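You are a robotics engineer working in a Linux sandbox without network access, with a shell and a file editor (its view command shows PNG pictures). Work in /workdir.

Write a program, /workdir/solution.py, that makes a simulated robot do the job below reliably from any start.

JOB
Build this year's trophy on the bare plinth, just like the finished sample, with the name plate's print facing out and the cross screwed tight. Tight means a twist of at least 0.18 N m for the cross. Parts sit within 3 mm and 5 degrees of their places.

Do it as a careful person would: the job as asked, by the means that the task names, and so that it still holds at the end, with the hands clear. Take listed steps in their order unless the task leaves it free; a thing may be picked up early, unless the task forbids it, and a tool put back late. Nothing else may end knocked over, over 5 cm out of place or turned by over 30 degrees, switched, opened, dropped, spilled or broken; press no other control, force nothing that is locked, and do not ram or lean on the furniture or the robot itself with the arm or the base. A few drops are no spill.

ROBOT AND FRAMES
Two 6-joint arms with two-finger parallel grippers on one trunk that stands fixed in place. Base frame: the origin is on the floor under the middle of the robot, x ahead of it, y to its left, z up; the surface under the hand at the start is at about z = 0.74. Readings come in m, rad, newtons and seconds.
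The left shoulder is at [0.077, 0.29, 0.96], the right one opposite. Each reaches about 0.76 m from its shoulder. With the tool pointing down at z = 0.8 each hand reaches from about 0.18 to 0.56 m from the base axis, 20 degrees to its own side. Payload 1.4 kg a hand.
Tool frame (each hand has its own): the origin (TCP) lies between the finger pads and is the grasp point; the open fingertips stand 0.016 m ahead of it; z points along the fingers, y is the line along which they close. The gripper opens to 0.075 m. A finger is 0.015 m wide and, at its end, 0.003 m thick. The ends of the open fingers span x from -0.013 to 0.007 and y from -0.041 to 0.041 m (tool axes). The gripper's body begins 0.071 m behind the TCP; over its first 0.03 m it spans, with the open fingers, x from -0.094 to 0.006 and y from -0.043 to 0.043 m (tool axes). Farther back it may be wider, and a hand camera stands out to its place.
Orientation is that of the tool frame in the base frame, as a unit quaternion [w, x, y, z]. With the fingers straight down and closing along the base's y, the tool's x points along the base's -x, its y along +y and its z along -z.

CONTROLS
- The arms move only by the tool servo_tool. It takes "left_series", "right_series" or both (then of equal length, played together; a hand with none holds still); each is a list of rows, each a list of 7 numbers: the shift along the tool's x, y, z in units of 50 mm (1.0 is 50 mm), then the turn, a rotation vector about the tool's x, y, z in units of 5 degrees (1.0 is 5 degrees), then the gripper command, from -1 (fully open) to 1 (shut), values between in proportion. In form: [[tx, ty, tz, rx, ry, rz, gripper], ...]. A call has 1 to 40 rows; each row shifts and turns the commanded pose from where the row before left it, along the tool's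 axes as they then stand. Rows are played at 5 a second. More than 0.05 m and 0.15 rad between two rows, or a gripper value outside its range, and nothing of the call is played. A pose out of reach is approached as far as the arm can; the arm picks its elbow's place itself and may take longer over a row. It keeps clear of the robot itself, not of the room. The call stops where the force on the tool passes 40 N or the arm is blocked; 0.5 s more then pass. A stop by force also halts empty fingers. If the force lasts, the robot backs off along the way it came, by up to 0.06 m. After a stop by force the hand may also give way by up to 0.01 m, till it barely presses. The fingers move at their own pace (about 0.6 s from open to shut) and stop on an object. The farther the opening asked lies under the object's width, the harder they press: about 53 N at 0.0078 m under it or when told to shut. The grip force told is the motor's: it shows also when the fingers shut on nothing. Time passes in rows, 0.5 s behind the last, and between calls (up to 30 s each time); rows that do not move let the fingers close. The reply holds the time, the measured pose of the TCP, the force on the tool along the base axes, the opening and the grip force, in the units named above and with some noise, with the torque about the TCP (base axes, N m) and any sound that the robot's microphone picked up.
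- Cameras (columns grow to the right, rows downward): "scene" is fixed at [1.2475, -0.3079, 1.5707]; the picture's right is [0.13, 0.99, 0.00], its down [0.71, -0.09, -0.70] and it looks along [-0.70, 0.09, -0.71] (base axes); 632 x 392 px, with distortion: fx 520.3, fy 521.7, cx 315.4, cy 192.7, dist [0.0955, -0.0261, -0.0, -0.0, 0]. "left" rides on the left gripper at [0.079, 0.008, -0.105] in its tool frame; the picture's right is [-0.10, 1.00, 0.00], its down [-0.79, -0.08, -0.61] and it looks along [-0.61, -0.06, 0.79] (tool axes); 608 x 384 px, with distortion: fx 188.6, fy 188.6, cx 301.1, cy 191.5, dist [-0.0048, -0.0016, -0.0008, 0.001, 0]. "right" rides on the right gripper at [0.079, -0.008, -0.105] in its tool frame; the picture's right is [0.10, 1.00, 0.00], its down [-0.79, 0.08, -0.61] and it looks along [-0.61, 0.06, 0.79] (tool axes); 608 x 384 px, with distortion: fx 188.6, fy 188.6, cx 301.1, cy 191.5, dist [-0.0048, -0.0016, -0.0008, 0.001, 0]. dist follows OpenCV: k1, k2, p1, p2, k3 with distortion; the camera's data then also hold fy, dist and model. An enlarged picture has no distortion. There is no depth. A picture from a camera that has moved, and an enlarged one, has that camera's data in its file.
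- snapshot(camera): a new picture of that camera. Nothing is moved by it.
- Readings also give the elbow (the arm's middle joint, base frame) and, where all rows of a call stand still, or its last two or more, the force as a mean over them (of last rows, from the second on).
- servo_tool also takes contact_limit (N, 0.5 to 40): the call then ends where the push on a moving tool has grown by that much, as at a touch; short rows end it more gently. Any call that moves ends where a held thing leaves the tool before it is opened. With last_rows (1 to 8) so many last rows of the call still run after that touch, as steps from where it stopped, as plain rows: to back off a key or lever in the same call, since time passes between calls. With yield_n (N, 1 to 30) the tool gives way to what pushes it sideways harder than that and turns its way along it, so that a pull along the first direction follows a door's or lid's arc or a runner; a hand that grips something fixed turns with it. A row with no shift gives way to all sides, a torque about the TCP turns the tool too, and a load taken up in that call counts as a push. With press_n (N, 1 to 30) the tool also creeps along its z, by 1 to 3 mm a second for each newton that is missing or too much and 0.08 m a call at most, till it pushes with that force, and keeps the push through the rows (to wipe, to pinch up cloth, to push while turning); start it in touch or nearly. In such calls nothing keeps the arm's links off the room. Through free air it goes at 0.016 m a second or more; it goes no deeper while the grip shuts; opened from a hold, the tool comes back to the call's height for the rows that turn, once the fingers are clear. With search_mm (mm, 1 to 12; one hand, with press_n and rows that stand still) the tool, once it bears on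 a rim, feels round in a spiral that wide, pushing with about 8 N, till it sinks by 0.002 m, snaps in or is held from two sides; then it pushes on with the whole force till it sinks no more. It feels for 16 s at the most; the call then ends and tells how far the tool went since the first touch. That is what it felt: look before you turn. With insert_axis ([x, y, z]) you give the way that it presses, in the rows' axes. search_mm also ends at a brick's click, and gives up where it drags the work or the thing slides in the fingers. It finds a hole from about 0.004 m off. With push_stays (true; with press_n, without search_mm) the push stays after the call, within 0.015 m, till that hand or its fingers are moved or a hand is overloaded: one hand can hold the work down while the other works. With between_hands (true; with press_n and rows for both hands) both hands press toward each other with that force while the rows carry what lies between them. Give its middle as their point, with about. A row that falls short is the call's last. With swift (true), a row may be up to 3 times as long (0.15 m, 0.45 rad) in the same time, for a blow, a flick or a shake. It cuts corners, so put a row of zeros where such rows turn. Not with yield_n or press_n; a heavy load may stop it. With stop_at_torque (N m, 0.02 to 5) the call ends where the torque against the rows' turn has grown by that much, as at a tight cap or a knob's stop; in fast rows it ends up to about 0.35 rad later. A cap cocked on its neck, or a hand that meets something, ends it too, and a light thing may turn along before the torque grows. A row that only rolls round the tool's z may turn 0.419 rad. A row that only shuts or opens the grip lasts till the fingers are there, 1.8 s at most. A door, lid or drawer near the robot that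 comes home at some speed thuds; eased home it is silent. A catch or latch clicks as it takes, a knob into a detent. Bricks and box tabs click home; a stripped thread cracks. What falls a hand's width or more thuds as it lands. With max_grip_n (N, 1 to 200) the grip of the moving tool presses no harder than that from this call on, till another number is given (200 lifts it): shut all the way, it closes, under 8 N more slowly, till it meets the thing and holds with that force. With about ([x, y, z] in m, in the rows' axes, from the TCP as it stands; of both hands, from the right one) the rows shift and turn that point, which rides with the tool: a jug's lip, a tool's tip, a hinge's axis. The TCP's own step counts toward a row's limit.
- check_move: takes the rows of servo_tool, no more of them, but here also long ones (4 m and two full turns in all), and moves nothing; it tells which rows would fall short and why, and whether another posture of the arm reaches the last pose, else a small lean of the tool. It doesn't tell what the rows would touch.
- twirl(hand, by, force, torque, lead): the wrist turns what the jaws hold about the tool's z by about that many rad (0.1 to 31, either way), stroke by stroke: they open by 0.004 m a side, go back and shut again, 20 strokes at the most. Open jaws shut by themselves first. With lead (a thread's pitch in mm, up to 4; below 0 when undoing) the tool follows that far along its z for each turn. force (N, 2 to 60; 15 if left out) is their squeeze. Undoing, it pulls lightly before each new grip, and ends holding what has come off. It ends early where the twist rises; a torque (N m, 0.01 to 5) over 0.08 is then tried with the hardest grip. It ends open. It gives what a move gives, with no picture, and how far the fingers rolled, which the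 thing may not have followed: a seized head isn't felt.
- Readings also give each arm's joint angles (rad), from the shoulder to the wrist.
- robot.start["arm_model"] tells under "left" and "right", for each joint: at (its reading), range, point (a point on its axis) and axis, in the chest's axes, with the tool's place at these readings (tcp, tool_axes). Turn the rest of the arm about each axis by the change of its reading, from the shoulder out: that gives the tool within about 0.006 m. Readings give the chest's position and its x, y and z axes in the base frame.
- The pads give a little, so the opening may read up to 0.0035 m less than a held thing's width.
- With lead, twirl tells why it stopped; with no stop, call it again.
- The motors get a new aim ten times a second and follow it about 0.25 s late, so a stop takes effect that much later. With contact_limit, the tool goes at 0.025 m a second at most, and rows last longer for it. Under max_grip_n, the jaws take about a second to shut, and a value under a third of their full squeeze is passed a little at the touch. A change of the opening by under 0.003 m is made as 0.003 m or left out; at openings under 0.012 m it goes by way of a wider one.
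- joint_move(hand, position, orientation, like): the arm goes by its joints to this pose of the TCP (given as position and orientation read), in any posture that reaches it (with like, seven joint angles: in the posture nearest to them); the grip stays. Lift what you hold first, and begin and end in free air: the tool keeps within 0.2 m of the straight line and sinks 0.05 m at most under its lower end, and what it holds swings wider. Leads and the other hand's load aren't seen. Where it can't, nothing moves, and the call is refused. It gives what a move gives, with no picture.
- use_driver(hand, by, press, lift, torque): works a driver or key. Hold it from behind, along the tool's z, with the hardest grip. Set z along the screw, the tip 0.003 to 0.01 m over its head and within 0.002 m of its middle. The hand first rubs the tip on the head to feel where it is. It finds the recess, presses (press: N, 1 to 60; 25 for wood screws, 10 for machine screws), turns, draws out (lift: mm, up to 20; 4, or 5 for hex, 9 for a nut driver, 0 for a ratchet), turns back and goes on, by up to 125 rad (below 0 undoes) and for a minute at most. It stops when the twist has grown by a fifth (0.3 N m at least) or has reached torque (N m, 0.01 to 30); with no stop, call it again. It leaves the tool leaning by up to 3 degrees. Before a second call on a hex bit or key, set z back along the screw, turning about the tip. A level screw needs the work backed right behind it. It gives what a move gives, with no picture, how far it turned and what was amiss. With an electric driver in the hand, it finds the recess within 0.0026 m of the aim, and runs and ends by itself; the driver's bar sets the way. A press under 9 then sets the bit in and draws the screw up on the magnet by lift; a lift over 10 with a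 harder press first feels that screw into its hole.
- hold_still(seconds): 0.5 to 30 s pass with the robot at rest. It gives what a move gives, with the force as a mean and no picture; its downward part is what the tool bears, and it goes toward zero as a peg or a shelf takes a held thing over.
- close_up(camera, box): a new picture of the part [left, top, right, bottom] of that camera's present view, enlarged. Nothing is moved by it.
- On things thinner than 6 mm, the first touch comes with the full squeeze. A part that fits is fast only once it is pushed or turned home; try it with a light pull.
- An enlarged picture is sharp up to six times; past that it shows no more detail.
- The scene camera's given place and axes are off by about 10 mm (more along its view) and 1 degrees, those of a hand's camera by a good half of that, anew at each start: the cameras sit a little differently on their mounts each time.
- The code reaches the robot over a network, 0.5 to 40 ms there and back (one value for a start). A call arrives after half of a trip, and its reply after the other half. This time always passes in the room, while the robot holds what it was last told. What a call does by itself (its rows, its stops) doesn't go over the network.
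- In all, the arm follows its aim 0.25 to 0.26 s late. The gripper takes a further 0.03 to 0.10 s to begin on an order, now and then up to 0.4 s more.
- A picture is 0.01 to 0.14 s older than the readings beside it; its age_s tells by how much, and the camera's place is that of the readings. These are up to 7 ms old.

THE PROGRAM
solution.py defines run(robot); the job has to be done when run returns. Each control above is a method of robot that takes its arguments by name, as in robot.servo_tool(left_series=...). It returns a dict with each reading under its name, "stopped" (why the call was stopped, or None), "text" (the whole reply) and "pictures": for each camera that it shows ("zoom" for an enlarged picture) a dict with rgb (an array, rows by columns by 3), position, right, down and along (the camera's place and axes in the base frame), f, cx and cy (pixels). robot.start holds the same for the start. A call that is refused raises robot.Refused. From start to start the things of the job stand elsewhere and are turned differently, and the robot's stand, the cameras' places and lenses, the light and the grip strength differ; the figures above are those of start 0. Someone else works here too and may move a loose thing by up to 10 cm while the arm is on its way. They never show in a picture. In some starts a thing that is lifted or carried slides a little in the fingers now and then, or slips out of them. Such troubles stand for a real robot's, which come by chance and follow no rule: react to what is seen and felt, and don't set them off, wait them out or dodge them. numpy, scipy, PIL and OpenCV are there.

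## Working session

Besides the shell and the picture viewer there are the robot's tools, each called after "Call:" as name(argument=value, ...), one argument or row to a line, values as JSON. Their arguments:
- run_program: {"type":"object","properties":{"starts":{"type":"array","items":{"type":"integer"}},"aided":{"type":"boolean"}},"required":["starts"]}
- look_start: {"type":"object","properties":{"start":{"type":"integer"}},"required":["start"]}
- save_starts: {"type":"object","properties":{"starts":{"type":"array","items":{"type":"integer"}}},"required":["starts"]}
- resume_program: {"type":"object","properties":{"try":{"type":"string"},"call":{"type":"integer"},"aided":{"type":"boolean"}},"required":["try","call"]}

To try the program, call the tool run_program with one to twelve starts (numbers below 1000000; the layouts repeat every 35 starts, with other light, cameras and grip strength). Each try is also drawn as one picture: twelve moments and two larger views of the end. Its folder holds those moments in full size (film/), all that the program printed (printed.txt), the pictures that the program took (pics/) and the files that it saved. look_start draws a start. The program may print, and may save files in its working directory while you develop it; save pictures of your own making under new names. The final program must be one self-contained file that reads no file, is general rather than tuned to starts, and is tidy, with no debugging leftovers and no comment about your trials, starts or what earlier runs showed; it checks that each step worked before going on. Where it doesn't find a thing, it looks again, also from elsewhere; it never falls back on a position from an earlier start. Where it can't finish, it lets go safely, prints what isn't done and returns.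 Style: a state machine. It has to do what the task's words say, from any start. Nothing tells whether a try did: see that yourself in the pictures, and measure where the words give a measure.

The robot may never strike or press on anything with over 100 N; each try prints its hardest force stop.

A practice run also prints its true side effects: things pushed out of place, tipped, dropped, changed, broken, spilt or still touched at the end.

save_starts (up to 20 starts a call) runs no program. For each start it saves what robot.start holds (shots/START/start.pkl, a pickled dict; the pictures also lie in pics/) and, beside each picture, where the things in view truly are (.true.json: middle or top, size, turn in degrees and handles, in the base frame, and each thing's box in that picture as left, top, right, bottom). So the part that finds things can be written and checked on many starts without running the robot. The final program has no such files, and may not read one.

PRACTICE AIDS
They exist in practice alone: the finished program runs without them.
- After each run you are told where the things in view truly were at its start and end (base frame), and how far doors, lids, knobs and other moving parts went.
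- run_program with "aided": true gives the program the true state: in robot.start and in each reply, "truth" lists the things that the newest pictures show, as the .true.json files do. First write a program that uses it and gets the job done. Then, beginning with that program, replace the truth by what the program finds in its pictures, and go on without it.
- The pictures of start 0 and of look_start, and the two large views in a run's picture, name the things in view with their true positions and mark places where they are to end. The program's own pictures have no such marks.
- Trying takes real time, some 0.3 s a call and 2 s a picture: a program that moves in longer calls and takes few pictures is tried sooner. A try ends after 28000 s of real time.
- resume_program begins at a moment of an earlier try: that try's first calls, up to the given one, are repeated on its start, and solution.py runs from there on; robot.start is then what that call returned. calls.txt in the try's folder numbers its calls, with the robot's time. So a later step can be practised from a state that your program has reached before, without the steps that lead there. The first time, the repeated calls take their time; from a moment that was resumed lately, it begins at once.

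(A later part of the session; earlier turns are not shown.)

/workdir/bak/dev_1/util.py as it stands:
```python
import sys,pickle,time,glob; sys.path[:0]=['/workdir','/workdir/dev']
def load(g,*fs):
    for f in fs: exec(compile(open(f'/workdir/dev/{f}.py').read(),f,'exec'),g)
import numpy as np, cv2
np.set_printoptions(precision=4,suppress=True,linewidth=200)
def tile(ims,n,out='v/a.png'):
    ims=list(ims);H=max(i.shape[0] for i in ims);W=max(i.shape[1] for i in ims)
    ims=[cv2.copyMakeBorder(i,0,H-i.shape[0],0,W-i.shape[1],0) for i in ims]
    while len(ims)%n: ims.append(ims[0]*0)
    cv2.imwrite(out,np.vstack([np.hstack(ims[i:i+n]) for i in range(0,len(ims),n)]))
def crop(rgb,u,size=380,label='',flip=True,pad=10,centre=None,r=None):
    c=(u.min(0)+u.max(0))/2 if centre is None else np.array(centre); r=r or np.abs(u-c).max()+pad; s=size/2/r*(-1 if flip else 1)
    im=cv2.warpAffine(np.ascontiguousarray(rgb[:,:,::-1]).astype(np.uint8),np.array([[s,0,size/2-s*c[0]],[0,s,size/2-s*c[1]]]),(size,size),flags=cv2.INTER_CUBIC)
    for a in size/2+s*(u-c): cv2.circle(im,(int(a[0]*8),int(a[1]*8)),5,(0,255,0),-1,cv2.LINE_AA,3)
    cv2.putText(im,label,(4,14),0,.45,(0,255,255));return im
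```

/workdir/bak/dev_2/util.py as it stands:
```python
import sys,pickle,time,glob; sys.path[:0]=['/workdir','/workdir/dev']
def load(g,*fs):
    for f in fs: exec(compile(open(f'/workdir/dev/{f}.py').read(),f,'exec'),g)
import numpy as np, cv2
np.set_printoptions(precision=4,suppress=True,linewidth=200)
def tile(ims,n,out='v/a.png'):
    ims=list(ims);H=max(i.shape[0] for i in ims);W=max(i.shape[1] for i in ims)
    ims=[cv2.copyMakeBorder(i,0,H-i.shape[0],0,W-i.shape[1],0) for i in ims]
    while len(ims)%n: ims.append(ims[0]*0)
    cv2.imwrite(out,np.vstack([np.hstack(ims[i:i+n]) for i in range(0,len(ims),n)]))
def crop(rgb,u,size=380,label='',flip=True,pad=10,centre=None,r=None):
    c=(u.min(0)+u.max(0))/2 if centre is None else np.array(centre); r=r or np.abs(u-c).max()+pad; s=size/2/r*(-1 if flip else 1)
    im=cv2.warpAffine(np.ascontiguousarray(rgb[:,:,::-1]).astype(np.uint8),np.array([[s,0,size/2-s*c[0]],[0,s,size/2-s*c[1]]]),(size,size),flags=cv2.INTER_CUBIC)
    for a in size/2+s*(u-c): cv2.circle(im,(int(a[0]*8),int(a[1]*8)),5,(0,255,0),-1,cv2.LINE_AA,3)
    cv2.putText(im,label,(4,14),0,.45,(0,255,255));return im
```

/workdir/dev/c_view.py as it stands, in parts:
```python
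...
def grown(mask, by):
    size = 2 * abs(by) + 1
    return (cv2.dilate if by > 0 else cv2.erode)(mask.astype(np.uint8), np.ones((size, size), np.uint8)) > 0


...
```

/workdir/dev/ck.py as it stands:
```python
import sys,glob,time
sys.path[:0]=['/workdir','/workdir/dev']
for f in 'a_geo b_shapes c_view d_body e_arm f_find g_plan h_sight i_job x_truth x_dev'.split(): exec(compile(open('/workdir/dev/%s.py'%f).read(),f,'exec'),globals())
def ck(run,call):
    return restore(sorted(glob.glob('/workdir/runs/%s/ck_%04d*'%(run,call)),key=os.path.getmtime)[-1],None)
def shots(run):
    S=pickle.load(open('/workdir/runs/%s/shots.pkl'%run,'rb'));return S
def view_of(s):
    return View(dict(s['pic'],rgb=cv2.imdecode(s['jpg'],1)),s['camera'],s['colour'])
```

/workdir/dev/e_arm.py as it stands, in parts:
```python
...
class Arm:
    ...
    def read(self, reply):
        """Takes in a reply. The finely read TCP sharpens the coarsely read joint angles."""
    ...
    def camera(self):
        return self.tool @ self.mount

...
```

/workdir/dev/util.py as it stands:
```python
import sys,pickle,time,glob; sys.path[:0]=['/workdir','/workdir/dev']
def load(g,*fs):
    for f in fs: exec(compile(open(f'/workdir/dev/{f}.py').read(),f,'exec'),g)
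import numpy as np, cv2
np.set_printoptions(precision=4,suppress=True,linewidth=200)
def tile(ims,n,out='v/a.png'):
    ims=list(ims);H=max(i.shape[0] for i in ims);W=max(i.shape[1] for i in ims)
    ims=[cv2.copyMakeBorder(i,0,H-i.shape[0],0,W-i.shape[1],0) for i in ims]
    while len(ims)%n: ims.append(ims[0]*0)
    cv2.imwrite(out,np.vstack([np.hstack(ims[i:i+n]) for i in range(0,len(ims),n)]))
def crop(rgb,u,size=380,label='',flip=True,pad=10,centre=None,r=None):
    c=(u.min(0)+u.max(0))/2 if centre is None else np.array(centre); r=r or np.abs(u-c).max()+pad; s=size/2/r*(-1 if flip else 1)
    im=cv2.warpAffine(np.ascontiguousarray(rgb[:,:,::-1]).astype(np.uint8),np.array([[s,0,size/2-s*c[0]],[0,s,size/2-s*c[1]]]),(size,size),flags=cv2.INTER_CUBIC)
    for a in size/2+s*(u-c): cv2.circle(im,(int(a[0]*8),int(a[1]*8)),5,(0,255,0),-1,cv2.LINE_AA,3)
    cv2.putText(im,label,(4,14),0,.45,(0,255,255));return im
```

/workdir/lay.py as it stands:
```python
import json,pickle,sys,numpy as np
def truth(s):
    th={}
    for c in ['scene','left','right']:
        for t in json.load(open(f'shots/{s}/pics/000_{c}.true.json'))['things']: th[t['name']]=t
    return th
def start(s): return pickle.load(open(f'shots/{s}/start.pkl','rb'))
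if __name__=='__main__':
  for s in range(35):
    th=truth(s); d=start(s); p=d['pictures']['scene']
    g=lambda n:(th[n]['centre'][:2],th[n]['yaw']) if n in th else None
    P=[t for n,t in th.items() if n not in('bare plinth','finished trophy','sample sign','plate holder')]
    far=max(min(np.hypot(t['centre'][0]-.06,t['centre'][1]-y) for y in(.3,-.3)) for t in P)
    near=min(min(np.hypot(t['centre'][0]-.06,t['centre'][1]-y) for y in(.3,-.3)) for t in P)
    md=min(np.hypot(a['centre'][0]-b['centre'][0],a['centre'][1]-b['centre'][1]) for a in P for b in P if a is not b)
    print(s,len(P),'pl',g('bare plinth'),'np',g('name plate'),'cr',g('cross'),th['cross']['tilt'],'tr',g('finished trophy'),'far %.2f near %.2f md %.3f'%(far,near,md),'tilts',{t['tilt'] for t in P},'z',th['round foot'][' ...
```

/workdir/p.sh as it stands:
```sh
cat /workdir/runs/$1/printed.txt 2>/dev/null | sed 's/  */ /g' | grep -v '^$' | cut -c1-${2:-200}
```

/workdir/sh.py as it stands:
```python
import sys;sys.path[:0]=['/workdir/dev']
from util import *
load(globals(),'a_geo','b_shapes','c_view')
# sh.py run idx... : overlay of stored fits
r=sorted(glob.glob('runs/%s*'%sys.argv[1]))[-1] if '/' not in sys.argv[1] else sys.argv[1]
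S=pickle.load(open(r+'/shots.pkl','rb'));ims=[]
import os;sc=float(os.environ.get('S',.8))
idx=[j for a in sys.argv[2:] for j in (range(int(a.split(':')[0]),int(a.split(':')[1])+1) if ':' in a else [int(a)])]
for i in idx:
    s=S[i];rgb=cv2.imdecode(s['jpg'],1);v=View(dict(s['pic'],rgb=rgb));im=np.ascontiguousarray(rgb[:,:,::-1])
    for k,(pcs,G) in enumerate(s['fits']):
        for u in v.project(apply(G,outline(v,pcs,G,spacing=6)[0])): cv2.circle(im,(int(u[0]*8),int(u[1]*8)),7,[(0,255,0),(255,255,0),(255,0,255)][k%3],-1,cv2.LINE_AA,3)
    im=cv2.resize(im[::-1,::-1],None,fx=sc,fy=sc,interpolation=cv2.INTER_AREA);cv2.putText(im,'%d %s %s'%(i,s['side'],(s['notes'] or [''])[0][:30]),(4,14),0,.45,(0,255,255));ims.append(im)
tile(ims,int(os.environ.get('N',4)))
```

```bash
cd /workdir && cat dev/f_find.py
```

```text
# ---------------------------------------------------------------- finding things in pictures

def twist(frame):
    return np.concatenate([frame[..., :3, 3], turn_vector(frame[..., :3, :3])], -1)


def nudged(frame, change):
    return frame @ pose(turn(change[3:]), change[:3])


def fit_fingers(view, opening, mount):
    """The tool's pose in its camera's frame."""
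    pieces = fingers(opening)
    roots = [apply(inverse(mount), block((-90, 15), (-80, 80), (-22, -60)))]
    _, frame = sighted(view, [(pieces[:6], "dark")], inverse(mount), 0.15)
    swing = frame @ mount
    guess = pose(inverse(mount)[:3, :3], frame[:3, 3])
    return Fit([(view, pieces[:6], "dark", [apply(swing, root) for root in roots])], guess, [0.01] * 6)


def front_of_plinth(built):
    """The brass at the plinth's front: the slot's rim, and the plate once it stands in it."""
    return SLOT_RIM + ([apply(goal_on_plinth("name plate"), PLATE_TOP)] if "name plate" in built else [])


def fit_plinth(view, guess, shift, tilt, covers=(), built=()):
    """The plinth's pose in the camera's frame, from a guess that may be off by a shift and a tilt."""
    spread, swing = [shift] * 3 + [tilt] * 3, 2 * (shift / np.linalg.norm(guess[:3, 3]) + tilt)
    front, fits = front_of_plinth(built), []
    stack = [np.vstack(placed(name)) for name in built if name != "name plate"]

    def hidden(frame, pieces):
        return list(covers) + [apply(frame, piece) for piece in stack + pieces]

    for body, reaches in (([(PLINTH_BLOCK, "dark")], (10, 5, -3)), ([], (-20, -14, -8, -5)), ([(PLINTH_FACE, "grey")], (4, -4))):
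        _, frame = sighted(view, body + [(front, "brass")], guess, swing)
        if shift > 0.004:
            frame = Fit([(view, *mark, hidden(frame, front[1:])) for mark in body] + [(view, front, "brass", hidden(frame, []))],
                        frame, spread, (30, 15, 8)).frame
        marks = [(view, pieces, material, hidden(frame, front[1:] + ROD))
                 for pieces, material in ((PLINTH_FACE, None), (SLOT_RIM, "brass"), (SLOT, None))]
        frame = Fit(marks[:2], frame, spread, reaches).frame
        fits.append(Fit(marks + [(view, ROD + ROD_TIP, None, hidden(frame, front[1:]))], frame, spread, (-4, -3, -2)))
        if fits[-1].support > 0.93:
            break
    return max(fits, key=lambda fit: fit.support)


def share(view, material, pieces, frame):
    """How much of a shape's silhouette shows a material."""
    mask = silhouette(view, pieces, frame)
    return float(view.maps[material][mask].mean()) if mask.any() else 0.0


def dark_blocks(view, table):
    """Places of the dark patches on the table that are about as large as a plinth, nearest first."""
    places = []
    for blob in blobs(grown(grown(view.maps["dark"] > 0.5, -1), 1), 150):
        place = view.on_plane(centroid(blob), table + 0.02)
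        size = silhouette(view, PLINTH_BLOCK, inverse(view.camera) @ pose(None, place + 0.01 * UP)).sum()
        if 0.3 * size < blob.sum() < 2.8 * size and view.maps["table"][grown(blob, 4) & ~grown(blob, 2)].mean() > 0.5:
            places.append(place)
    return sorted(places, key=np.linalg.norm)


def first_plinth_fit(view, place, built=()):
    """Fits a plinth that is turned any way; None unless it fits well and its rod is as bare or as full as told."""
    guesses = [inverse(view.camera) @ pose(turn([0, 0, yaw]), place + 0.01 * UP) @ pose(None, (0.008, 0, 0))
               for yaw in np.arange(0, 360, 15) * DEG]
    marks = [(PLINTH_BLOCK, "dark"), (front_of_plinth(built), "brass")]
    ranked = sorted((sighted(view, marks, guess, 0.1) for guess in guesses), key=lambda found: -found[0])
    fit = max((fit_plinth(view, frame, 0.015, 0.04, (), built) for _, frame in ranked[:3]), key=lambda fit: fit.support)
    shown = [share(view, STACK[name].material, placed(name), fit.frame) > 0.4 for name in ("round foot", "cone", "crown")]
    note('first',place,fit.support,shown,fit=(PLINTH_BLOCK,fit.frame))
    return fit if fit.support > (0.65 if built else 0.85) and shown[1] == ("cone" in built) and shown[2] >= ("crown" in built) else None


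class Calibration:
    """Fits the arms' errors and the plinth's pose to sightings of the plinth.

    The values: for each arm six joint offsets, the flex of three joints and six for its camera's mount;
    then two for the tilt of the robot's stand and four for the plinth.
    """

    USUAL = np.r_[np.zeros(6), 0.001, 0.003, 0.005]
    SPREAD = np.array([0.02, 0.02, 0.02, 0.05, 0.04, 0.04, 0.001, 0.004, 0.008])

    def __init__(self, arms, table):
        self.arms, self.table = arms, table
        self.hands, self.sightings = {}, {arm: [] for arm in arms}
        self.values = np.r_[np.tile(np.r_[self.USUAL, np.zeros(6)], 2), np.zeros(6)]
        self.plinth = None

    @staticmethod
    def whitener(fit, shift, tilt):
        return np.linalg.inv(np.linalg.cholesky(fit.covariance + np.diag([shift ** 2] * 3 + [tilt ** 2] * 3)))

    def add_fingers(self, arm, fit):
        self.hands[arm] = fit.frame, self.whitener(fit, 0.0001, 0.002)
        arm.mount = inverse(fit.frame)

    def add_plinth(self, arm, fit):
        if self.plinth is None:
            seen = arm.camera @ fit.frame
            self.values[32:] = *seen[:2, 3], self.table + PLINTH_HEIGHT, bearing(seen[:3, 0])
        self.sightings[arm].append((arm.links.copy(), inverse(fit.frame), self.whitener(fit, 0.0006, 0.003)))
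        self.values = least_squares(self.misses, self.values, loss="soft_l1", f_scale=2, x_scale=0.01, max_nfev=25).x
        self.adopt(self.values)

    def adopt(self, values):
        middle = np.mean([arm.linkage.base for arm in self.arms], 0)
        for arm, own in zip(self.arms, values[:30].reshape(2, 15)):
            arm.offsets, arm.flex = own[:6], np.r_[0, own[6:9], 0, 0]
            arm.mount = inverse(nudged(self.hands[arm][0], own[9:]))
            arm.linkage.stand = pose(turn([*values[30:32], 0]), middle) @ pose(None, -middle)
        self.plinth = standing(*values[32:])

    def sighting_misses(self, arm):
        if not self.sightings[arm]:
            return np.zeros((0, 6))
        links, unseen, whiteners = map(np.array, zip(*self.sightings[arm]))
        errors = unseen @ np.linalg.inv(arm.linkage.forward(arm.bent(links)) @ arm.mount) @ self.plinth
        return (whiteners @ twist(errors)[..., None])[..., 0]

    def misses(self, values):
        self.adopt(values)
        rows = [values[30:32] / 0.03, [(values[34] - self.table - PLINTH_HEIGHT) / 0.005]]
        for arm, own in zip(self.arms, values[:30].reshape(2, 15)):
            rows += [(own[:9] - self.USUAL) / self.SPREAD, self.hands[arm][1] @ own[9:], self.sighting_misses(arm).ravel()]
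        return np.concatenate(rows)

    def agreeing(self, arm):
        """How many of an arm's sightings the fitted model explains."""
        return int(np.sum(np.linalg.norm(self.sighting_misses(arm), axis=1) < 8))


def fit_thing(view, shape, guess, shift, tilt, covers=()):
    """A thing's pose in the camera's frame, from a guess that may be off by a shift and a tilt."""
    spread = [shift] * 3 + [*np.broadcast_to(tilt, 3)]
    middle = apply(guess, shape.middle)
    _, swung = sighted(view, [(shape.pieces, shape.material)], guess, 1.5 * shift / np.linalg.norm(middle))
    found = shifted(guess, apply(swung, shape.middle) - middle)
    outer = [(view, shape.pieces, shape.material, covers)]
    features = outer + [(view, [detail], None, covers) for detail in shape.details
                        if -unit(middle) @ guess[:3, 2] > 0.15]
    starts = [guess, found, Fit(outer, found, spread, (16, 8)).frame]
    return max((Fit(features, start, spread, (-7, -5, -3, -2)) for start in starts), key=lambda fit: fit.support)


def patches(view, least):
    """The patches of yellow and white in a view, with their holes filled."""
    mask = grown(grown(view.maps["yellow"] + view.maps["white"] > 0.5, 1), -1).astype(np.uint8)
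    cv2.drawContours(mask, cv2.findContours(mask, cv2.RETR_EXTERNAL, cv2.CHAIN_APPROX_SIMPLE)[0], -1, 1, cv2.FILLED)
    return blobs(mask, least)


def identify(view, patch, table, names, covers):
    """Which of the named things lies on the table where a patch is, and its pose; None unless one clearly fits best."""
    into, middle, ranked = inverse(view.camera), centroid(patch), []
    white, occupied = view.maps["yellow"][patch].mean() < 0.3, patch | (view.maps["table"] < 0.5)
    for name, rest in ((name, rest) for name in names if (AT_REST[name].material == "white") == white for rest in rests(name)):
        shape = AT_REST[name]
        height = table + apply(rest, shape.middle)[2]
        place = view.on_plane(middle, height)
        frame = shifted(rest, (*place[:2], table))
        mask = silhouette(view, shape.pieces, into @ frame)
        if 0.4 * patch.sum() < mask.sum() < 2.5 * patch.sum():
            frame = shifted(frame, place - view.on_plane(centroid(mask), height))
            mask = silhouette(view, shape.pieces, into @ frame)
            ranked.append((np.sum(mask & occupied) / np.sum(mask | patch), name, frame))
    found, tried = {}, Counter()
    for _, name, frame in sorted(ranked, key=lambda guess: -guess[0]):
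        if tried[name] < 3 and tried.total() < 6:
            tried[name] += 1
            fit = fit_thing(view, AT_REST[name], into @ frame, 0.004, looseness(name, frame, 0.1), covers)
            mask = silhouette(view, AT_REST[name].pieces, fit.frame)
            score = min(np.sum(mask & occupied) / np.sum(mask | patch), fit.support)
            if name not in found or score > found[name][0]:
                found[name] = score, name, frame, view.camera @ fit.frame
    best = sorted(found.values(), key=lambda guess: -guess[0])
    if best: note('identify',[(f[1],round(float(f[0]),2)) for f in best[:2]],fit=(AT_REST[best[0][1]].pieces,into@best[0][3]))
    if not best or best[0][0] < max([0.75] + [guess[0] + 0.1 for guess in best[1:]]):
        return None
    _, name, frame, seen = best[0]
    height, middle = apply(frame, AT_REST[name].middle)[2], apply(seen, AT_REST[name].middle)
    frame = followed(frame, seen, AT_REST[name].middle)
    if name == "name plate" and print_reversed(view, into @ seen):
        frame = frame @ pose(turn(np.pi * UP))
    return name, shifted(frame, view.on_plane(view.project(apply(into, middle)), height) - middle)


def print_reversed(view, frame):
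    """Does the name plate clearly bear its print on the face that should be blank, as far as this view tells?"""
    facing = unit(apply(inverse(frame), (0, 0, 0)))[0]
    along, up = np.meshgrid(np.linspace(-31, 31, 186), np.linspace(11, 32, 63))
    pixels = view.project(apply(frame, np.stack([np.full(up.shape, 1.5 * np.sign(facing)), along, up], -1) * MM))
    face = np.log(cv2.remap(view.rgb[..., 0], *np.float32(pixels).transpose(2, 0, 1), cv2.INTER_LINEAR) + 6)
    ink = np.mean(cv2.morphologyEx(face, cv2.MORPH_BLACKHAT, np.ones((11, 11))) > 0.2)
    legible = abs(facing) * view.focal / np.linalg.norm(frame[:3, 3]) > 1200 and view.contains(pixels).all()
    note('print',facing,abs(facing) * view.focal / np.linalg.norm(frame[:3, 3]),legible,ink)
    return legible and (ink < 0.01 if facing < 0 else ink > 0.1)


def looseness(name, frame, yaw):
    """How far a resting thing may be turned from a guess, about each of its own axes."""
    return 0.01 + yaw * np.abs(frame[2, :3]) * (name not in STACK or abs(frame[2, 2]) < 0.95)


def followed(frame, seen, middle):
    """A resting pose, moved and turned about the upright to where its thing was seen."""
    turned = pose(turn(turn_vector(seen[:3, :3] @ frame[:3, :3].T) * UP) @ frame[:3, :3])
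    return shifted(turned, apply(seen, middle) - apply(turned, middle))


def fit_rod(view, frame, lowest, reach, covers=()):
    """Moves a guess of the plinth's pose sideways until the bare part of its rod meets two straight edges."""
    step, axis, tip = 0.1 * MM, frame[:3, 2], apply(frame, ROD_LENGTH * UP)
    side = unit(np.cross(axis, tip))
    depths = np.arange(3 * MM, ROD_LENGTH - lowest, 0.25 * MM)
    middles = view.project(tip - depths[:, None] * axis)
    visible = view.contains(middles, 3)
    for cover in covers:
        visible &= ~within(hull_of(view, cover), middles)
    depths = depths[visible]
    if len(depths) < 8:
        raise Trouble("the rod is hidden")
    width, count = round(2 * ROD_RADIUS / step), int((reach + ROD_RADIUS) / step) + 8
    best = (-1.0, None)
    for slant in np.arange(-0.03, 0.0301, max(0.002, 0.2 * MM / np.ptp(depths))):
        offsets = np.arange(-count, count + 1) * step + slant * (depths[:, None] - depths.mean())
        at = view.project(tip - depths[:, None, None] * axis + offsets[..., None] * side).astype(np.float32)
        strip = cv2.blur(cv2.remap(view.rgb, at[..., 0], at[..., 1], cv2.INTER_LINEAR, None, cv2.BORDER_REPLICATE), (1, 21))
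        steep = np.linalg.norm(strip[:, 2:] - strip[:, :-2], axis=2)
        edges = cv2.dilate(ramp(steep - cv2.blur(steep, (15, 1)), 0.5, 5), np.ones((1, 3)))
        scores = np.sqrt(edges[:, width:] * edges[:, :-width]).mean(0)
        if scores.max() > best[0]:
            best = scores.max(), slant, (np.argmax(scores) + 1 + width / 2 - count) * step
    score, slant, offset = best
    pivot, lean = tip - depths.mean() * axis, turn(slant * np.cross(side, axis))
    guess = pose(lean, pivot - lean @ pivot + offset * side) @ frame
    bare = np.vstack([circle(ROD_RADIUS, ROD_LENGTH - depth) for depth in depths[[0, -1]]])
    fit = Fit([(view, [bare], None, covers)], guess, [0.003] * 3 + [0.01] * 3, (-3, -2))
    fit.score = score
    return fit


def fit_tip(view, frame, reach, covers=()):
    """Moves a guess of the plinth's pose until the top of its full stack, and then the rod's tip, meet their edges."""
    neck, crown = placed("neck"), placed("crown")
    middle, starts = apply(frame, crown[0].mean(0)), [frame]
    for marks in ([(crown, "white"), (neck, "brass")], [(neck, "brass")]):
        _, swung = sighted(view, marks, frame, 1.5 * reach / np.linalg.norm(middle))
        starts += [shifted(frame, apply(swung, crown[0].mean(0)) - middle + lift * frame[:3, 2]) for lift in (0, -0.003, 0.003)]
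    fits = [Fit([(view, neck + crown, None, covers)], start, [0.003] * 3 + [0.004] * 3, (-12, -9, -7, -5, -4)) for start in starts]
    stack = max(fits, key=lambda fit: fit.support)
    covers = list(covers) + [apply(stack.frame, piece * [0.85, 0.85, 1] - 0.0015 * UP) for piece in crown[-2:]]
    tip = Fit([(view, ROD_TIP, None, covers)], stack.frame, [0.0008] * 3 + [0.0005] * 3, (-5, -4, -3, -2))
    note(fit=(neck+crown,stack.frame))
    return tip if tip.support > 0.6 else stack
```

```bash
cd /workdir && S=.5 N=4 python3 sh.py runs/038_start15 96 97 98 99 100 103 106 111 && cat > dev/t48.py <<'E'
import sys;sys.path[:0]=['/workdir']
from lay import *
import numpy as np
for s in range(35):
    T=truth(s)
    r=[(n,t['centre'][:2]) for n,t in T.items() if t['centre'][0]<.25]
    print(s,T['bare plinth']['centre'][:2],r,len(T))
E
python3 dev/t48.py
```

```text
0 [0.52, -0.01] [] 13
1 [0.37, -0.01] [('large ring', [0.239, -0.11])] 15
2 [0.47, -0.11] [] 13
3 [0.42, -0.11] [('small ring', [0.248, -0.052])] 14
4 [0.42, 0.09] [('crown', [0.242, 0.127])] 15
5 [0.47, -0.01] [] 12
6 [0.42, -0.06] [] 13
7 [0.52, -0.01] [] 12
8 [0.42, 0.04] [] 12Traceback (most recent call last):
  File "/workdir/dev/t48.py", line 7, in <module>
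    print(s,T['bare plinth']['centre'][:2],r,len(T))
            ~^^^^^^^^^^^^^^^
KeyError: 'bare plinth'
```

View /workdir/v/a.png

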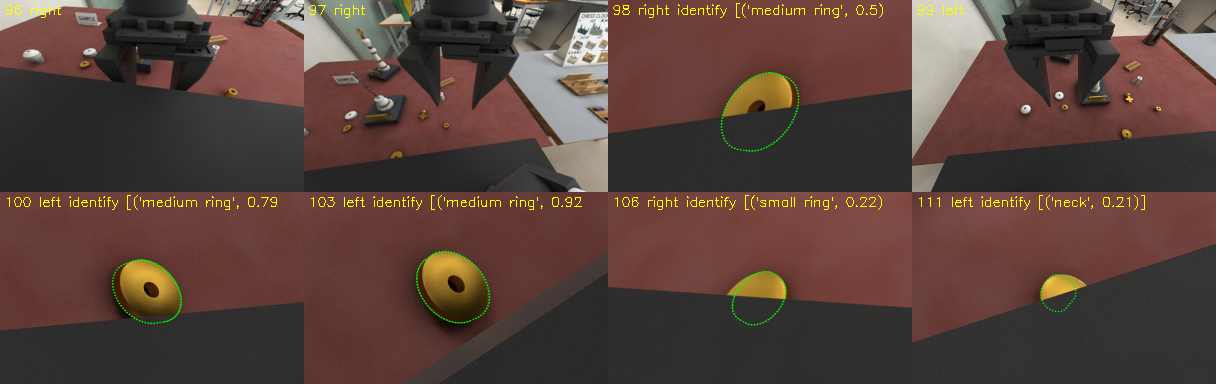

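```bash
cd /workdir && cat > dev/t48.py <<'E'
from ck import *
import lay
for s in range(35):
    T=lay.truth(s)
    r=[(n,t['centre'][:2]) for n,t in T.items() if t['centre'][0]<.25]
    if r: print(s,r)
for run in ('038_start31','038_start15','038_start0','038_start12'):
    S=shots(run);xs=[]
    for s in S[18:60]:
        if s['pic']['f']>200: continue
        v=view_of(s);m=grown(v.maps['table']*(1-v.maps['dark'])>.8,-1)
        px=np.argwhere(m)[::5,::-1];r=np.c_[(px-v.centre)/v.focal,np.ones(len(px))]@v.camera[:3,:3].T
        p=v.camera[:3,3]+r*((.74-v.camera[2,3])/np.minimum(r[:,2],-.02))[:,None]
        p=p[np.abs(p[:,1])<.5];xs.append(np.percentile(p[:,0],.1))
    print(run,np.sort(xs).round(3))
S=shots('038_start31')
for i,pts in ((42,[(608-330,384-200),(608-200,384-250),(608-60,384-200)]),(212,[(608-300,384-170),(608-170,384-200)])):
    v=view_of(S[i])
    for u in pts: 
        c=v.rgb[u[1]-4:u[1]+4,u[0]-4:u[0]+4].mean((0,1));l=np.log(c+6);print(i,c,np.array([l[1]-l[0],l[2]-l[1],l[1]])-v.table_colour)
E
OMP_NUM_THREADS=1 python3 dev/t48.py
```

```text
1 [('large ring', [0.239, -0.11])]
3 [('small ring', [0.248, -0.052])]
4 [('crown', [0.242, 0.127])]
14 [('stem', [0.215, -0.251]), ('crown', [0.224, -0.047])]
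15 [('cone', [0.236, 0.08]), ('medium ring', [0.182, -0.044])]
17 [('stem', [0.212, -0.336]), ('small ring', [0.215, 0.004]), ('crown', [0.195, 0.127])]
27 [('cone', [0.222, 0.263]), ('stem', [0.248, -0.102])]
31 [('crown', [0.212, 0.007])]
038_start31 [0.18 0.19 0.19 0.2  0.2  0.2  0.2  0.2  0.3  0.31 0.33 0.37 0.45 0.45 0.52]
038_start15 [0.16 0.16 0.18 0.18 0.19 0.32 0.33 0.33 0.38 0.39]
038_start0 [0.29 0.29 0.3  0.3  0.3  0.3  0.31 0.31 0.33 0.34 0.42 0.49]
038_start12 [0.24 0.24 0.25 0.25 0.28 0.29 0.31 0.31 0.38 0.46 0.46 0.47 0.54 0.59]
42 [210.3  203.72 184.8 ] [0.52 0.06 1.24]
42 [94.73 80.61 60.41] [ 0.4  -0.11  0.35]
42 [106.95  97.83  82.86] [0.47 0.   0.53]
212 [84.86 80.95 71.02] [0.5  0.03 0.13]
212 [120.59 103.22  79.27] [ 0.4  -0.1   0.36]
```

```bash
cd /workdir && ls runs | tr '\n' ' '; ls runs/038_start31 | grep -v ck_; for r in runs/02[4-9]* runs/03[0-3]*; do n=$(grep -c -i "cross" $r/printed.txt); echo "$r $n $(wc -l < $r/printed.txt)"; done
```

```text
002_start1 004_start0 005_start15 006_start0 007_start1 008_start12 008_start15 008_start3 009_start1 010_start1 011_start1 012_start1 013_start1 013_start12 013_start3 014_start1 015_start27 015_start4 015_start9 016_start1 017_start1 018_start1 019_start1 020_start1 021_start1 022_start1 023_start1 024_start1 025_start1 026_start1 027_start1 028_start1 029_start1 030_start1 031_start1 032_start0 032_start1 033_start0 033_start1 033_start12 033_start15 033_start17 033_start9 034_start0 034_start1 034_start12 034_start9 035_start0 035_start1 035_start12 035_start3 035_start4 035_start9 036_start0 037_start1 037_start12 038_start0 038_start12 038_start15 038_start31 calls.txt
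film
film.png
pics
printed.txt
shots.pkl
solution.py
runs/024_start1 10 122
runs/025_start1 14 106
runs/026_start1 1 49
runs/027_start1 2 39
runs/028_start1 2 48
runs/029_start1 2 34
runs/030_start1 0 54
runs/031_start1 1 26
runs/032_start0 0 31
runs/032_start1 0 37
runs/033_start0 15 54
runs/033_start1 15 66
runs/033_start12 8 49
runs/033_start15 15 61
runs/033_start17 15 59
runs/033_start9 0 28
```

```bash
cd /workdir && sh p.sh 025_start1 170 | tail -48 | head -44; sh p.sh 031_start1 200; sh p.sh 029_start1 200 | tail -22; python3 - <<'E'
import sys;sys.path[:0]=['/workdir']
import lay
print(lay.truth(1)['cross'],lay.truth(1).get('finished trophy'))
E
```

```text
 truth [(0.953, 118.0), (0.84, -91.0)] 69.0
1291[8] turn 15 -69.16 -69.98 [ 0.06 -0.13 -0.09] [-1.4 -2.3 -0.1] [0.06, -0.04, 0.01] 9.00
 truth [(0.953, 109.0), (0.84, -91.0)] 69.0
1294[8] turn 15 -79.45 -79.98 [-0.33 -0.2 -0.13] [ 0.6 0.3 -0.3] [0.06, -0.01, 0.08] 9.00
 truth [(0.953, 98.0), (0.84, -91.0)] 69.0
1297[8] turn 15 -89.28 -89.97 [-0.53 -0.7 -0.3 ] [ 0.3 0.2 -0.4] [0.11, -0.03, 0.09] 9.00
 truth [(0.953, 89.0), (0.84, -91.0)] 69.0
1300[9] measure cross 0.93 [ 0.51 0.31 0.27 -0.12 -2.21 -10.43]
 truth [(0.953, 89.0), (0.84, -91.0)] 69.0
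1304[10] measure cross 0.97 [ 1.66 -0.55 -0.61 -0.19 -2.1 16.5 ]
1306[10] settle 1
1307[10] closed 9.00 53.70 [-0.7 -0.1 0.5] [0.06, 0.06, 0.1]
1309[10] turn 16 -9.58 -10.05 [0.39 0.26 0.05] [-1. -0.7 0.5] [-0.01, 0.04, 0.07] 9.00
 truth [(0.953, 79.0), (0.84, -91.0)] 68.0
1312[10] turn 16 -19.53 -20.11 [0.66 0.25 0.36] [-1. -1.3 0.5] [0.08, 0.01, 0.04] 9.00
 truth [(0.952, 69.0), (0.84, -91.0)] 68.0
1315[10] turn 16 -29.33 -30.16 [ 0.69 0.17 -0.04] [-1.3 -0.9 0.7] [0.05, -0.01, 0.06] 9.00
 truth [(0.952, 59.0), (0.84, -91.0)] 68.0
1318[10] turn 16 -39.55 -40.22 [ 1.14 -0.51 -0.07] [ 0.1 -1.2 0.4] [0.11, -0.01, 0.06] 9.00
 truth [(0.952, 49.0), (0.84, -91.0)] 68.0
1321[10] turn 16 -49.58 -50.27 [ 0.95 -0.62 0.65] [-1.7 -0.5 0.2] [0.21, -0.08, 0.07] 9.00
 truth [(0.952, 39.0), (0.84, -91.0)] 67.0
1324[10] turn 16 -59.41 -60.33 [ 0.76 -0.82 0.39] [ 0. -1.4 -0.3] [0.08, -0.01, 0.09] 9.00
 truth [(0.952, 29.0), (0.84, -91.0)] 67.0
1327[10] turn 16 -69.40 -70.38 [ 0.36 -0.91 0.2 ] [-1.5 -1.5 -0.1] [0.2, -0.12, 0.09] 9.00
 truth [(0.952, 19.0), (0.84, -91.0)] 67.0
1330[10] turn 16 -79.06 -80.44 [ 0.02 -1.02 0.31] [-0.6 -3. -0.1] [0.11, -0.05, 0.11] 9.00
 truth [(0.952, 10.0), (0.84, -91.0)] 66.0
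1333[10] turn 16 -89.76 -90.49 [-0.68 -1.21 -0.01] [-0.4 -3.3 -0.6] [0.14, -0.13, 0.1] 9.00
 truth [(0.952, -1.0), (0.84, -92.0)] 66.0
1336[11] measure cross 0.91 [-1.01 0.51 0.35 3.13 -1.59 20.98]
 truth [(0.952, -1.0), (0.84, -92.0)] 66.0
1340[12] measure cross 0.94 [ 0.36 -0.2 0.19 3.24 0.58 -14.51]
1344[12] settle 2
1345[12] closed 9.00 54.00 [-0.4 -1.3 0.4] [0.06, -0.03, 0.14]
1347[12] turn 17 -8.84 -10.10 [ 0.79 -0.06 0.02] [-0.1 -0.3 -0.5] [0.03, -0.01, 0.13] 9.00
 truth [(0.952, -9.0), (0.84, -92.0)] 65.0
1350[12] turn 17 -18.50 -20.21 [ 0.83 -0.25 -0.04] [ 0.2 -1.1 0.3] [0.04, 0.01, 0.12] 9.00
 truth [(0.952, -18.0), (0.84, -92.0)] 65.0
1353[12] turn 17 -27.31 -30.31 [-1.05 -0.31 -0.14] [-0.4 -0.9 0.4] [0.16, 0.0, 0.26] 9.20
 truth [(0.952, -25.0), (0.84, -95.0)] 62.0
1356[12] turn 17 -36.42 -40.42 [-4.32 2.16 -0.22] [-1.9 -2.8 0.3] [0.18, -0.01, 0.25] 9.70
 truth [(0.952, -31.0), (0.84, -102.0)] 55.0
1359[12] turn 17 -46.28 -50.52 [-6.41 4.25 0.26] [-0.9 -1.8 0.1] [0.16, -0.02, 0.26] 10.10
dict_keys(['round foot', 'large ring', 'cone', 'medium ring', 'stem', 'small ring', 'collar', 'neck', 'crown', 'name plate', 'cross', 'holder'])
 truth [([0.534, -0.293, 0.76], -98.0, 0), ([0.37, -0.01, 0.84], -90.0, 0), ([0.534, -0.293, 0.746], -98.0, 0)]
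74[-1] pick name plate right 39.00 -8.00 6.94
77[0] measure name plate 1.00 [-2.78 -5.26 -0.88 3.81 -0.13 -3.9 ]
80[1] measure name plate 0.91 [ 1.37 0.05 -1.02 -4.93 -41.31 -1.53]
86[1] settle 3 [0.52 0.02 0.46]
87[1] closed 69.60 26.20
90[2] measure name plate 1.00 [ -0.26 0.01 0.68 -1.1 -42.22 -9.01]
 truth [([0.53, -0.293, 0.799], -98.0, 1), ([0.533, -0.293, 0.746], -98.0, 0)]
91[2] clear [ 0.02 -0. -0.02]
94[3] see 0.98 [ 0.21 -0.11 -0.08 -0.84 -1.83 -7.74] 1.00 [ 0.3 1.13 1.14 2.43 13.17 -2.97] rel [ -1.74 -1.47 32.29 -11.11 -3.86 -5.93]
97[4] see 0.97 [-0.12 0.06 0.04 -1.19 -2.17 -2.97] 0.99 [-0.22 0.48 2.14 -1.43 -1.29 -0.73] rel [ -5.8 -6.95 24.54 -43.26 18.07 -3.93]
123[4] settle -1
124[5] see 0.94 [ 0.04 0.05 -0. 0.69 -2.74 5.63] 0.38 [ 2.01 6.6 4.89 18.32 -12.2 3.3 ] rel [-15.88 -26.57 47.09 -96.73 44.35 -1.48]
Traceback (most recent call last):
 File "solution.py", line 1399, in run
 try: main(robot)
 ~~~~^^^^^^^
 File "solution.py", line 1426, in main
 A.glide([t]);note('settle',A.settle(t,(.0003,.0003,.0007),J.hold[:3,3]));see(P,.002)
 ~~~^^^^^^^^
 File "solution.py", line 1420, in see
 assert pf.support>.5
 ^^^^^^^^^^^^^
AssertionError
real time 156
 truth [(0.952, -21.0), (0.84, -92.0)] 65.0
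1365[2] measure cross 0.84 [0.27 1. 0.43 5.78 4.56 9.25]
1365[2] grip kind -90.00
1369[2] 1
1370[2] closed 29.30 [-0.5 -0.1 1.2] [0.05, -0.08, 0.03]
 truth [(0.952, -21.0), (0.84, -92.0)] 65.0
1372[2] joint 3 0.04 tau [ 0.11 0.17 -0.26 -0.27 0.02 0.01] dq [ 2.15 0.51 -0.06 -39.37 3.97 -0.99]
1373[2] joint 3 0.08 tau [-0.19 -0.27 -0.79 -0.53 0.07 -0.04] dq [ 2.29 0.77 -0.67 -77.86 4.03 -1.04]
1374[2] joint 3 -0.04 tau [ 0.06 0.16 0.05 0.08 -0.08 0.08] dq [ 2.97 1.44 -1.52 38.36 3.99 0.9 ]
1375[2] joint 3 -0.08 tau [-0.25 -0.01 0.16 0.25 -0.01 0.06] dq [ 3.13 1.41 -1.35 76.49 4.64 0.76]
1376[2] joint 3 0 tau [-0.48 0.39 0.64 0.3 0.15 -0.03] dq [ 3.45 1.22 -1.28 -0.41 4.48 0.81]
1377[2] joint 4 0.04 tau [-0.1 -0.23 -0.29 -0.1 -0.15 0.02] dq [ 0.48 1.21 -1.24 -0.38 -30.91 0.9 ]
1378[2] joint 4 0.08 tau [ 0.16 -0.46 -0.54 -0.25 -0.41 0.06] dq [ -0.22 0.95 -1.19 -0.27 -66.7 0.86]
1379[2] joint 4 -0.04 tau [-0.11 0.47 0.78 0.32 0.14 -0.04] dq [ 1.44 1.76 -1.34 -0.6 42.59 0.76]
1380[2] joint 4 -0.08 tau [-0.58 1.23 0.74 0.13 0.59 -0.06] dq [-0.07 1.65 -1.22 -0.49 77.38 -1.18]
1381[2] joint 4 0 tau [-0.06 1.16 0.91 0.33 0.08 0.04] dq [-0.85 1.24 -1.02 -0.23 1.2 -1.12]
1382[2] joint 5 0.04 tau [ 0.01 0.59 0.72 0.24 0.04 -0.19] dq [ -0.44 1.32 -0.9 -0.17 1.42 -39.16]
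1383[2] joint 5 0.08 tau [ 0.46 0.34 0.17 -0.17 0.14 -0.66] dq [ -0.75 1.21 -1.12 -0.29 2.54 -74.2 ]
1384[2] joint 5 -0.04 tau [ 0.27 0.07 -0.06 0.03 -0.21 0.32] dq [-0.76 1.25 -1.13 -0.32 2.55 38.8 ]
1385[2] joint 5 -0.08 tau [ 0.17 1.36 0.97 0.5 -0.32 0.71] dq [-0.11 1.28 -1.13 -0.32 2.32 75.85]
1386[2] joint 5 0 tau [ 0.26 1.52 1.44 0.56 -0.13 0.08] dq [-0.81 1.67 -1.76 1.13 1.34 -1.2 ]
real time 153
{'name': 'cross', 'centre': [0.262, -0.228, 0.748], 'size': [0.03, 0.018, 0.04], 'yaw': 128.0, 'tilt': 98, 'foot_top_z': [0.736, 0.759], 'box': [187, 31, 220, 69]} {'name': 'finished trophy', 'centre': [0.676, 0.052, 0.857], 'size': [0.12, 0.13, 0.234], 'yaw': -122.0, 'tilt': 0, 'foot_top_z': [0.74, 0.974], 'box': [311, 223, 349, 297]}
```

```bash
cd /workdir && sh p.sh 024_start1 150 | head -24; sh p.sh 023_start1 150 | tail -8; sh p.sh 025_start1 150 | head -8; sh p.sh 030_start1 150 | tail -32; python3 -c "
import json;print(open('start0/pics/000_scene.json').read()[:1500])"; ls start0 start0/pics
```

```text
1165[0] measure cross 0.91 [ -0.88 -0.44 0.19 -5.99 -0.4 -16.53]
1171[0] settle 3
1172[0] closed 9.00 54.00 [ 0.2 0.2 -0.3] [0.02, 0.04, -0.04]
 ! 1173 stopped in row 15 (right hand): the torque grew by the amount asked; the commanded pose is now the measured one []
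 ! 1173 time: 1263.7
left_position: [0.252, 0.3022, 1.0584]
left_orientation: [0.168, 0.053, 0.984, -0.016]
left_contact_force: [0.6, 0.8, 1.3]
left_ft_torque: [0.03, 0.01, 0.03]
left_gripper_width: 0.0459
left_finger_force: 0.0
left_joint angles: [-0.033, -0.384, 0.0, 1.808, 1.384, 1.51, -0.131]
left_elbow
1173[0] turn 11 -22.04 -91.01 [ 0.93 -0.91 0.29] [-1.1 -1.5 -0.7] [0.11, -0.07, -0.02] 9.00
 truth [([0.378, -0.011, 0.954], 157.0, 0, 0.934), ([0.37, -0.011, 0.84], -90.0, 0, 0.74)] 75.0
1176[1] measure cross 0.95 [-0.3 -0.25 -0.21 -1.25 -3.45 19.73]
 truth [([0.378, -0.011, 0.954], 157.0, 0, 0.934), ([0.37, -0.011, 0.84], -90.0, 0, 0.74)] 75.0
1180[2] measure cross 0.89 [ 0.59 -0.27 -1.01 -2.61 -3.71 -8.24]
1186[2] settle 3
1187[2] closed 9.00 54.10 [-1. -1. 1.6] [0.05, -0.05, -0.02]
 ! 1188 stopped in row 7 (right hand): the torque grew by the amount asked; the commanded pose is now the measured one []
 ! 1188 time: 1275.1
left_position: [0.252, 0.3022, 1.0584]
left_orientation: [0.168, 0.053, 0.984, -0.016]
zero calls centre [-0.18 3.01 -5.9 -0.66 0.99 -1.01] twist [ 0.92 0.81 1.17 1.58 -2.76 -0.31] band [ 4.59 12.38 17.53 11.66 17.16 12.48] t 1310.5
sync took 0.7000000000000455
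nudges centre [-1.41 3.11 -2.37 -5.33 1.58 -0.13] twist [ 1.55 0.65 0.48 2.87 -3.65 -2.49] band [ 5.1 15.03 11.85 19.54 18.39 16.99] t 1346.6
sync took 0.8000000000001819
long moves centre [ 1.46 -0.41 -6.15 1.68 2.16 1.31] twist [-0.05 0.49 2.44 4.07 -3.98 -0.86] band [ 6.03 16.23 10.15 19.68 18.49 16.51] t 1392.4
sync took 0.6999999999998181
grips centre [ 1.43 -0.06 -3.2 -1.21 2.8 0.93] twist [ 0.13 0.51 1.62 3.21 -4. -1.23] band [ 4.26 12.59 14.93 16.2 15.88 16.04] t 1426.3
real time 89
1165[0] measure cross 0.92 [ -0.9 -0.41 0.2 -6.12 -0.38 -16.77]
1169[0] settle 2
1170[0] closed 9.00 53.90 [-0.6 -0.5 0.6] [0.08, -0.02, 0.02]
1173[0] turn 11 -91.21 -91.05 [-0.85 0.25 0.03] [-0.4 -3. 0.3] [0.08, -0.08, 0.02] 9.00
 truth [(0.954, 88.0), (0.84, -90.0)] 75.0
1176[1] measure cross 0.92 [ 0.18 0.26 0.04 0.58 -4.45 -16.77]
 truth [(0.954, 88.0), (0.84, -90.0)] 75.0
1180[2] measure cross 0.85 [ 0.39 -0.1 -0.19 1.32 -1.04 2.66]
 truth [([0.35, 0.072, 0.859], -84.0, 21), ([0.368, 0.067, 0.846], -145.0, 7), ([0.532, -0.293, 0.746], -98.0, 0)]
1431[9] see 0.90 [ 0.07 0.01 -0.02 0.21 1.79 -0.89] 0.04 [ -1.48 -3.13 0.76 -17.33 3.47 -7.54] rel [ 36.44 94.9 79.4 316.6 -221.9 80.12]
1434[10] see 0.93 [-0.05 0.04 0.05 0.07 1.5 -1. ] 0.04 [ -0.37 -4.18 0.96 -15.47 -2.51 -10.85] rel [ 34.53 95.03 79.19 309.02 -215. 82.64]
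1460[10] settle -1
1461[11] see 0.96 [ 0.03 0.08 -0.1 -0.55 1.74 -1.27] 0.03 [ 5.46 1.82 5.25 3.29 -33.35 8.19] rel [ 24.67 82.79 75.19 245.26 -129.26 52.28]
1464[11] down -1.50 0 [ 39.1 92.78 77.94 294.71 -235.68 69.37] [-4.3 -5.7 2.7]
 truth [([0.353, 0.071, 0.858], -84.0, 21), ([0.371, 0.067, 0.845], -145.0, 6), ([0.532, -0.293, 0.746], -98.0, 0)]
1466[12] see 0.94 [-0.02 -0.07 0.04 0.36 -0.41 -0.89] 0.04 [ -0.67 -4.19 1.18 -15.1 -4.28 -17.33] rel [ 38.41 95.36 78.31 312.4 -229.76 83.2 ]
1469[13] see 0.89 [-0.1 -0.02 0.06 -0.33 -0.72 -1.49] 0.04 [ -3.75 -2.86 -3.07 -2.89 22.41 -12.83] rel [ 36.92 93.57 81.62 297.29 -238.52 84.48]
1495[13] settle -1
1496[14] see 0.95 [ 0.22 0.17 -0.14 0.55 2.25 -0.87] 0.04 [-4.38 6.73 -5.78 28.75 29.04 12.5 ] rel [ 33.01 79.9 82.41 215.3 -186.82 54.97]
1499[14] down 0 2 [ 41.45 93.93 78.04 298.65 -233.77 54.67] [-3.1 -4.3 4.1]
 truth [([0.356, 0.072, 0.858], -85.0, 21), ([0.374, 0.067, 0.845], -144.0, 6), ([0.532, -0.293, 0.746], -98.0, 0)]
1501[15] see 0.95 [ 0.05 -0.06 0. 0.15 -0.54 -0.44] 0.05 [ -1.66 -3.07 1.15 -13.19 0.94 -10.19] rel [ 42.1 95.74 78.14 313.18 -234.08 62.86]
1504[16] see 0.95 [ 0.09 0.01 -0.05 0.3 0.51 -1.6 ] 0.04 [ 1.35 -5.13 2.6 -16.76 -12.42 -14.32] rel [ 35.45 92.2 76.99 297.05 -205.81 79.45]
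1530[16] settle -1
1531[17] see 0.96 [-0.09 0.17 0.08 -1.38 -0.84 -1.14] 0.04 [ 5.31 2.66 4.37 6.19 -32.78 9.57] rel [ 25.59 77.56 75.51 226.44 -121.29 60.54]
1534[17] down 2.80 0 [ 44.25 94.48 77.81 300.55 -237.1 66.68] [-1.5 -2.6 2.5]
 truth [([0.359, 0.073, 0.858], -84.0, 21), ([0.377, 0.067, 0.845], -144.0, 6), ([0.532, -0.293, 0.746], -98.0, 0)]
1536[18] see 0.93 [ 0.03 -0.02 0.02 -0.1 -2.05 -1.55] 0.04 [ 0.35 -4.01 1.63 -14.5 -4.5 -15.66] rel [ 42.75 97.09 77.7 317.15 -232.64 77.91]
1539[19] see 0.92 [ 0.12 0.07 -0.12 0.08 2.39 -0.73] 0.04 [-2.27 -1.33 -3.33 3.24 19.12 -7.99] rel [ 37.06 88.4 79.69 269.84 -230.46 74.21]
1565[19] settle -1
1566[20] see 0.95 [-0.13 0.1 0.09 1.15 -0.73 1.78] 0.05 [ 4.81 0.26 5.14 -0.3 -30.43 4.96] rel [ 24.25 74.76 72.03 249.74 -144.03 56.82]
1569[20] down 0 0 [ 43.88 89.37 77.01 283.01 -238.45 53.62] [-4.3 -4.6 2.3]
 truth [([0.357, 0.068, 0.858], -85.0, 21), ([0.378, 0.066, 0.844], -143.0, 5), ([0.532, -0.293, 0.746], -98.0, 0)]
1571[21] see 0.97 [-0.02 -0.03 0.04 0.97 -0.82 -0.43] 0.06 [ -0.14 -3.74 2.12 -17.82 -4.15 -8.41] rel [ 43.54 91.58 76.63 302.88 -234.44 58.8 ]
1574[21] down [ 46.44 93.68 77.19 302.29 -248.21 49.1 ] [-4.2 -5.7 2.6]
 truth [([0.36, 0.072, 0.857], -85.0, 22), ([0.379, 0.066, 0.844], -143.0, 5), ([0.532, -0.293, 0.746], -98.0, 0)]
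 truth [([0.327, 0.084, 0.779], -124.0, 88), ([0.379, 0.066, 0.844], -143.0, 5), ([0.532, -0.293, 0.746], -98.0, 0)]
 truth [([0.325, 0.082, 0.771], -125.0, 90), ([0.371, 0.061, 0.84], -143.0, 0), ([0.532, -0.293, 0.746], -98.0, 0)]
1581[22] measure name plate 0.04 [ 0.03 -0.03 -0.16 8.11 -7.51 4.61]
real time 1482
{"position": [1.2475, -0.3079, 1.5707], "right": [0.1262, 0.992, 0.0], "down": [0.7073, -0.0899, -0.7012], "along": [-0.6956, 0.0885, -0.7129], "f": 520.3, "cx": 315.4, "cy": 192.7, "fy": 521.7, "dist": [0.0955, -0.0261, -0.0, -0.0, 0], "model": "radial", "age_s": 0.032}
start0:
pics

start0/pics:
000_left.json
000_left.png
000_right.json
000_right.png
000_scene.json
000_scene.png
```

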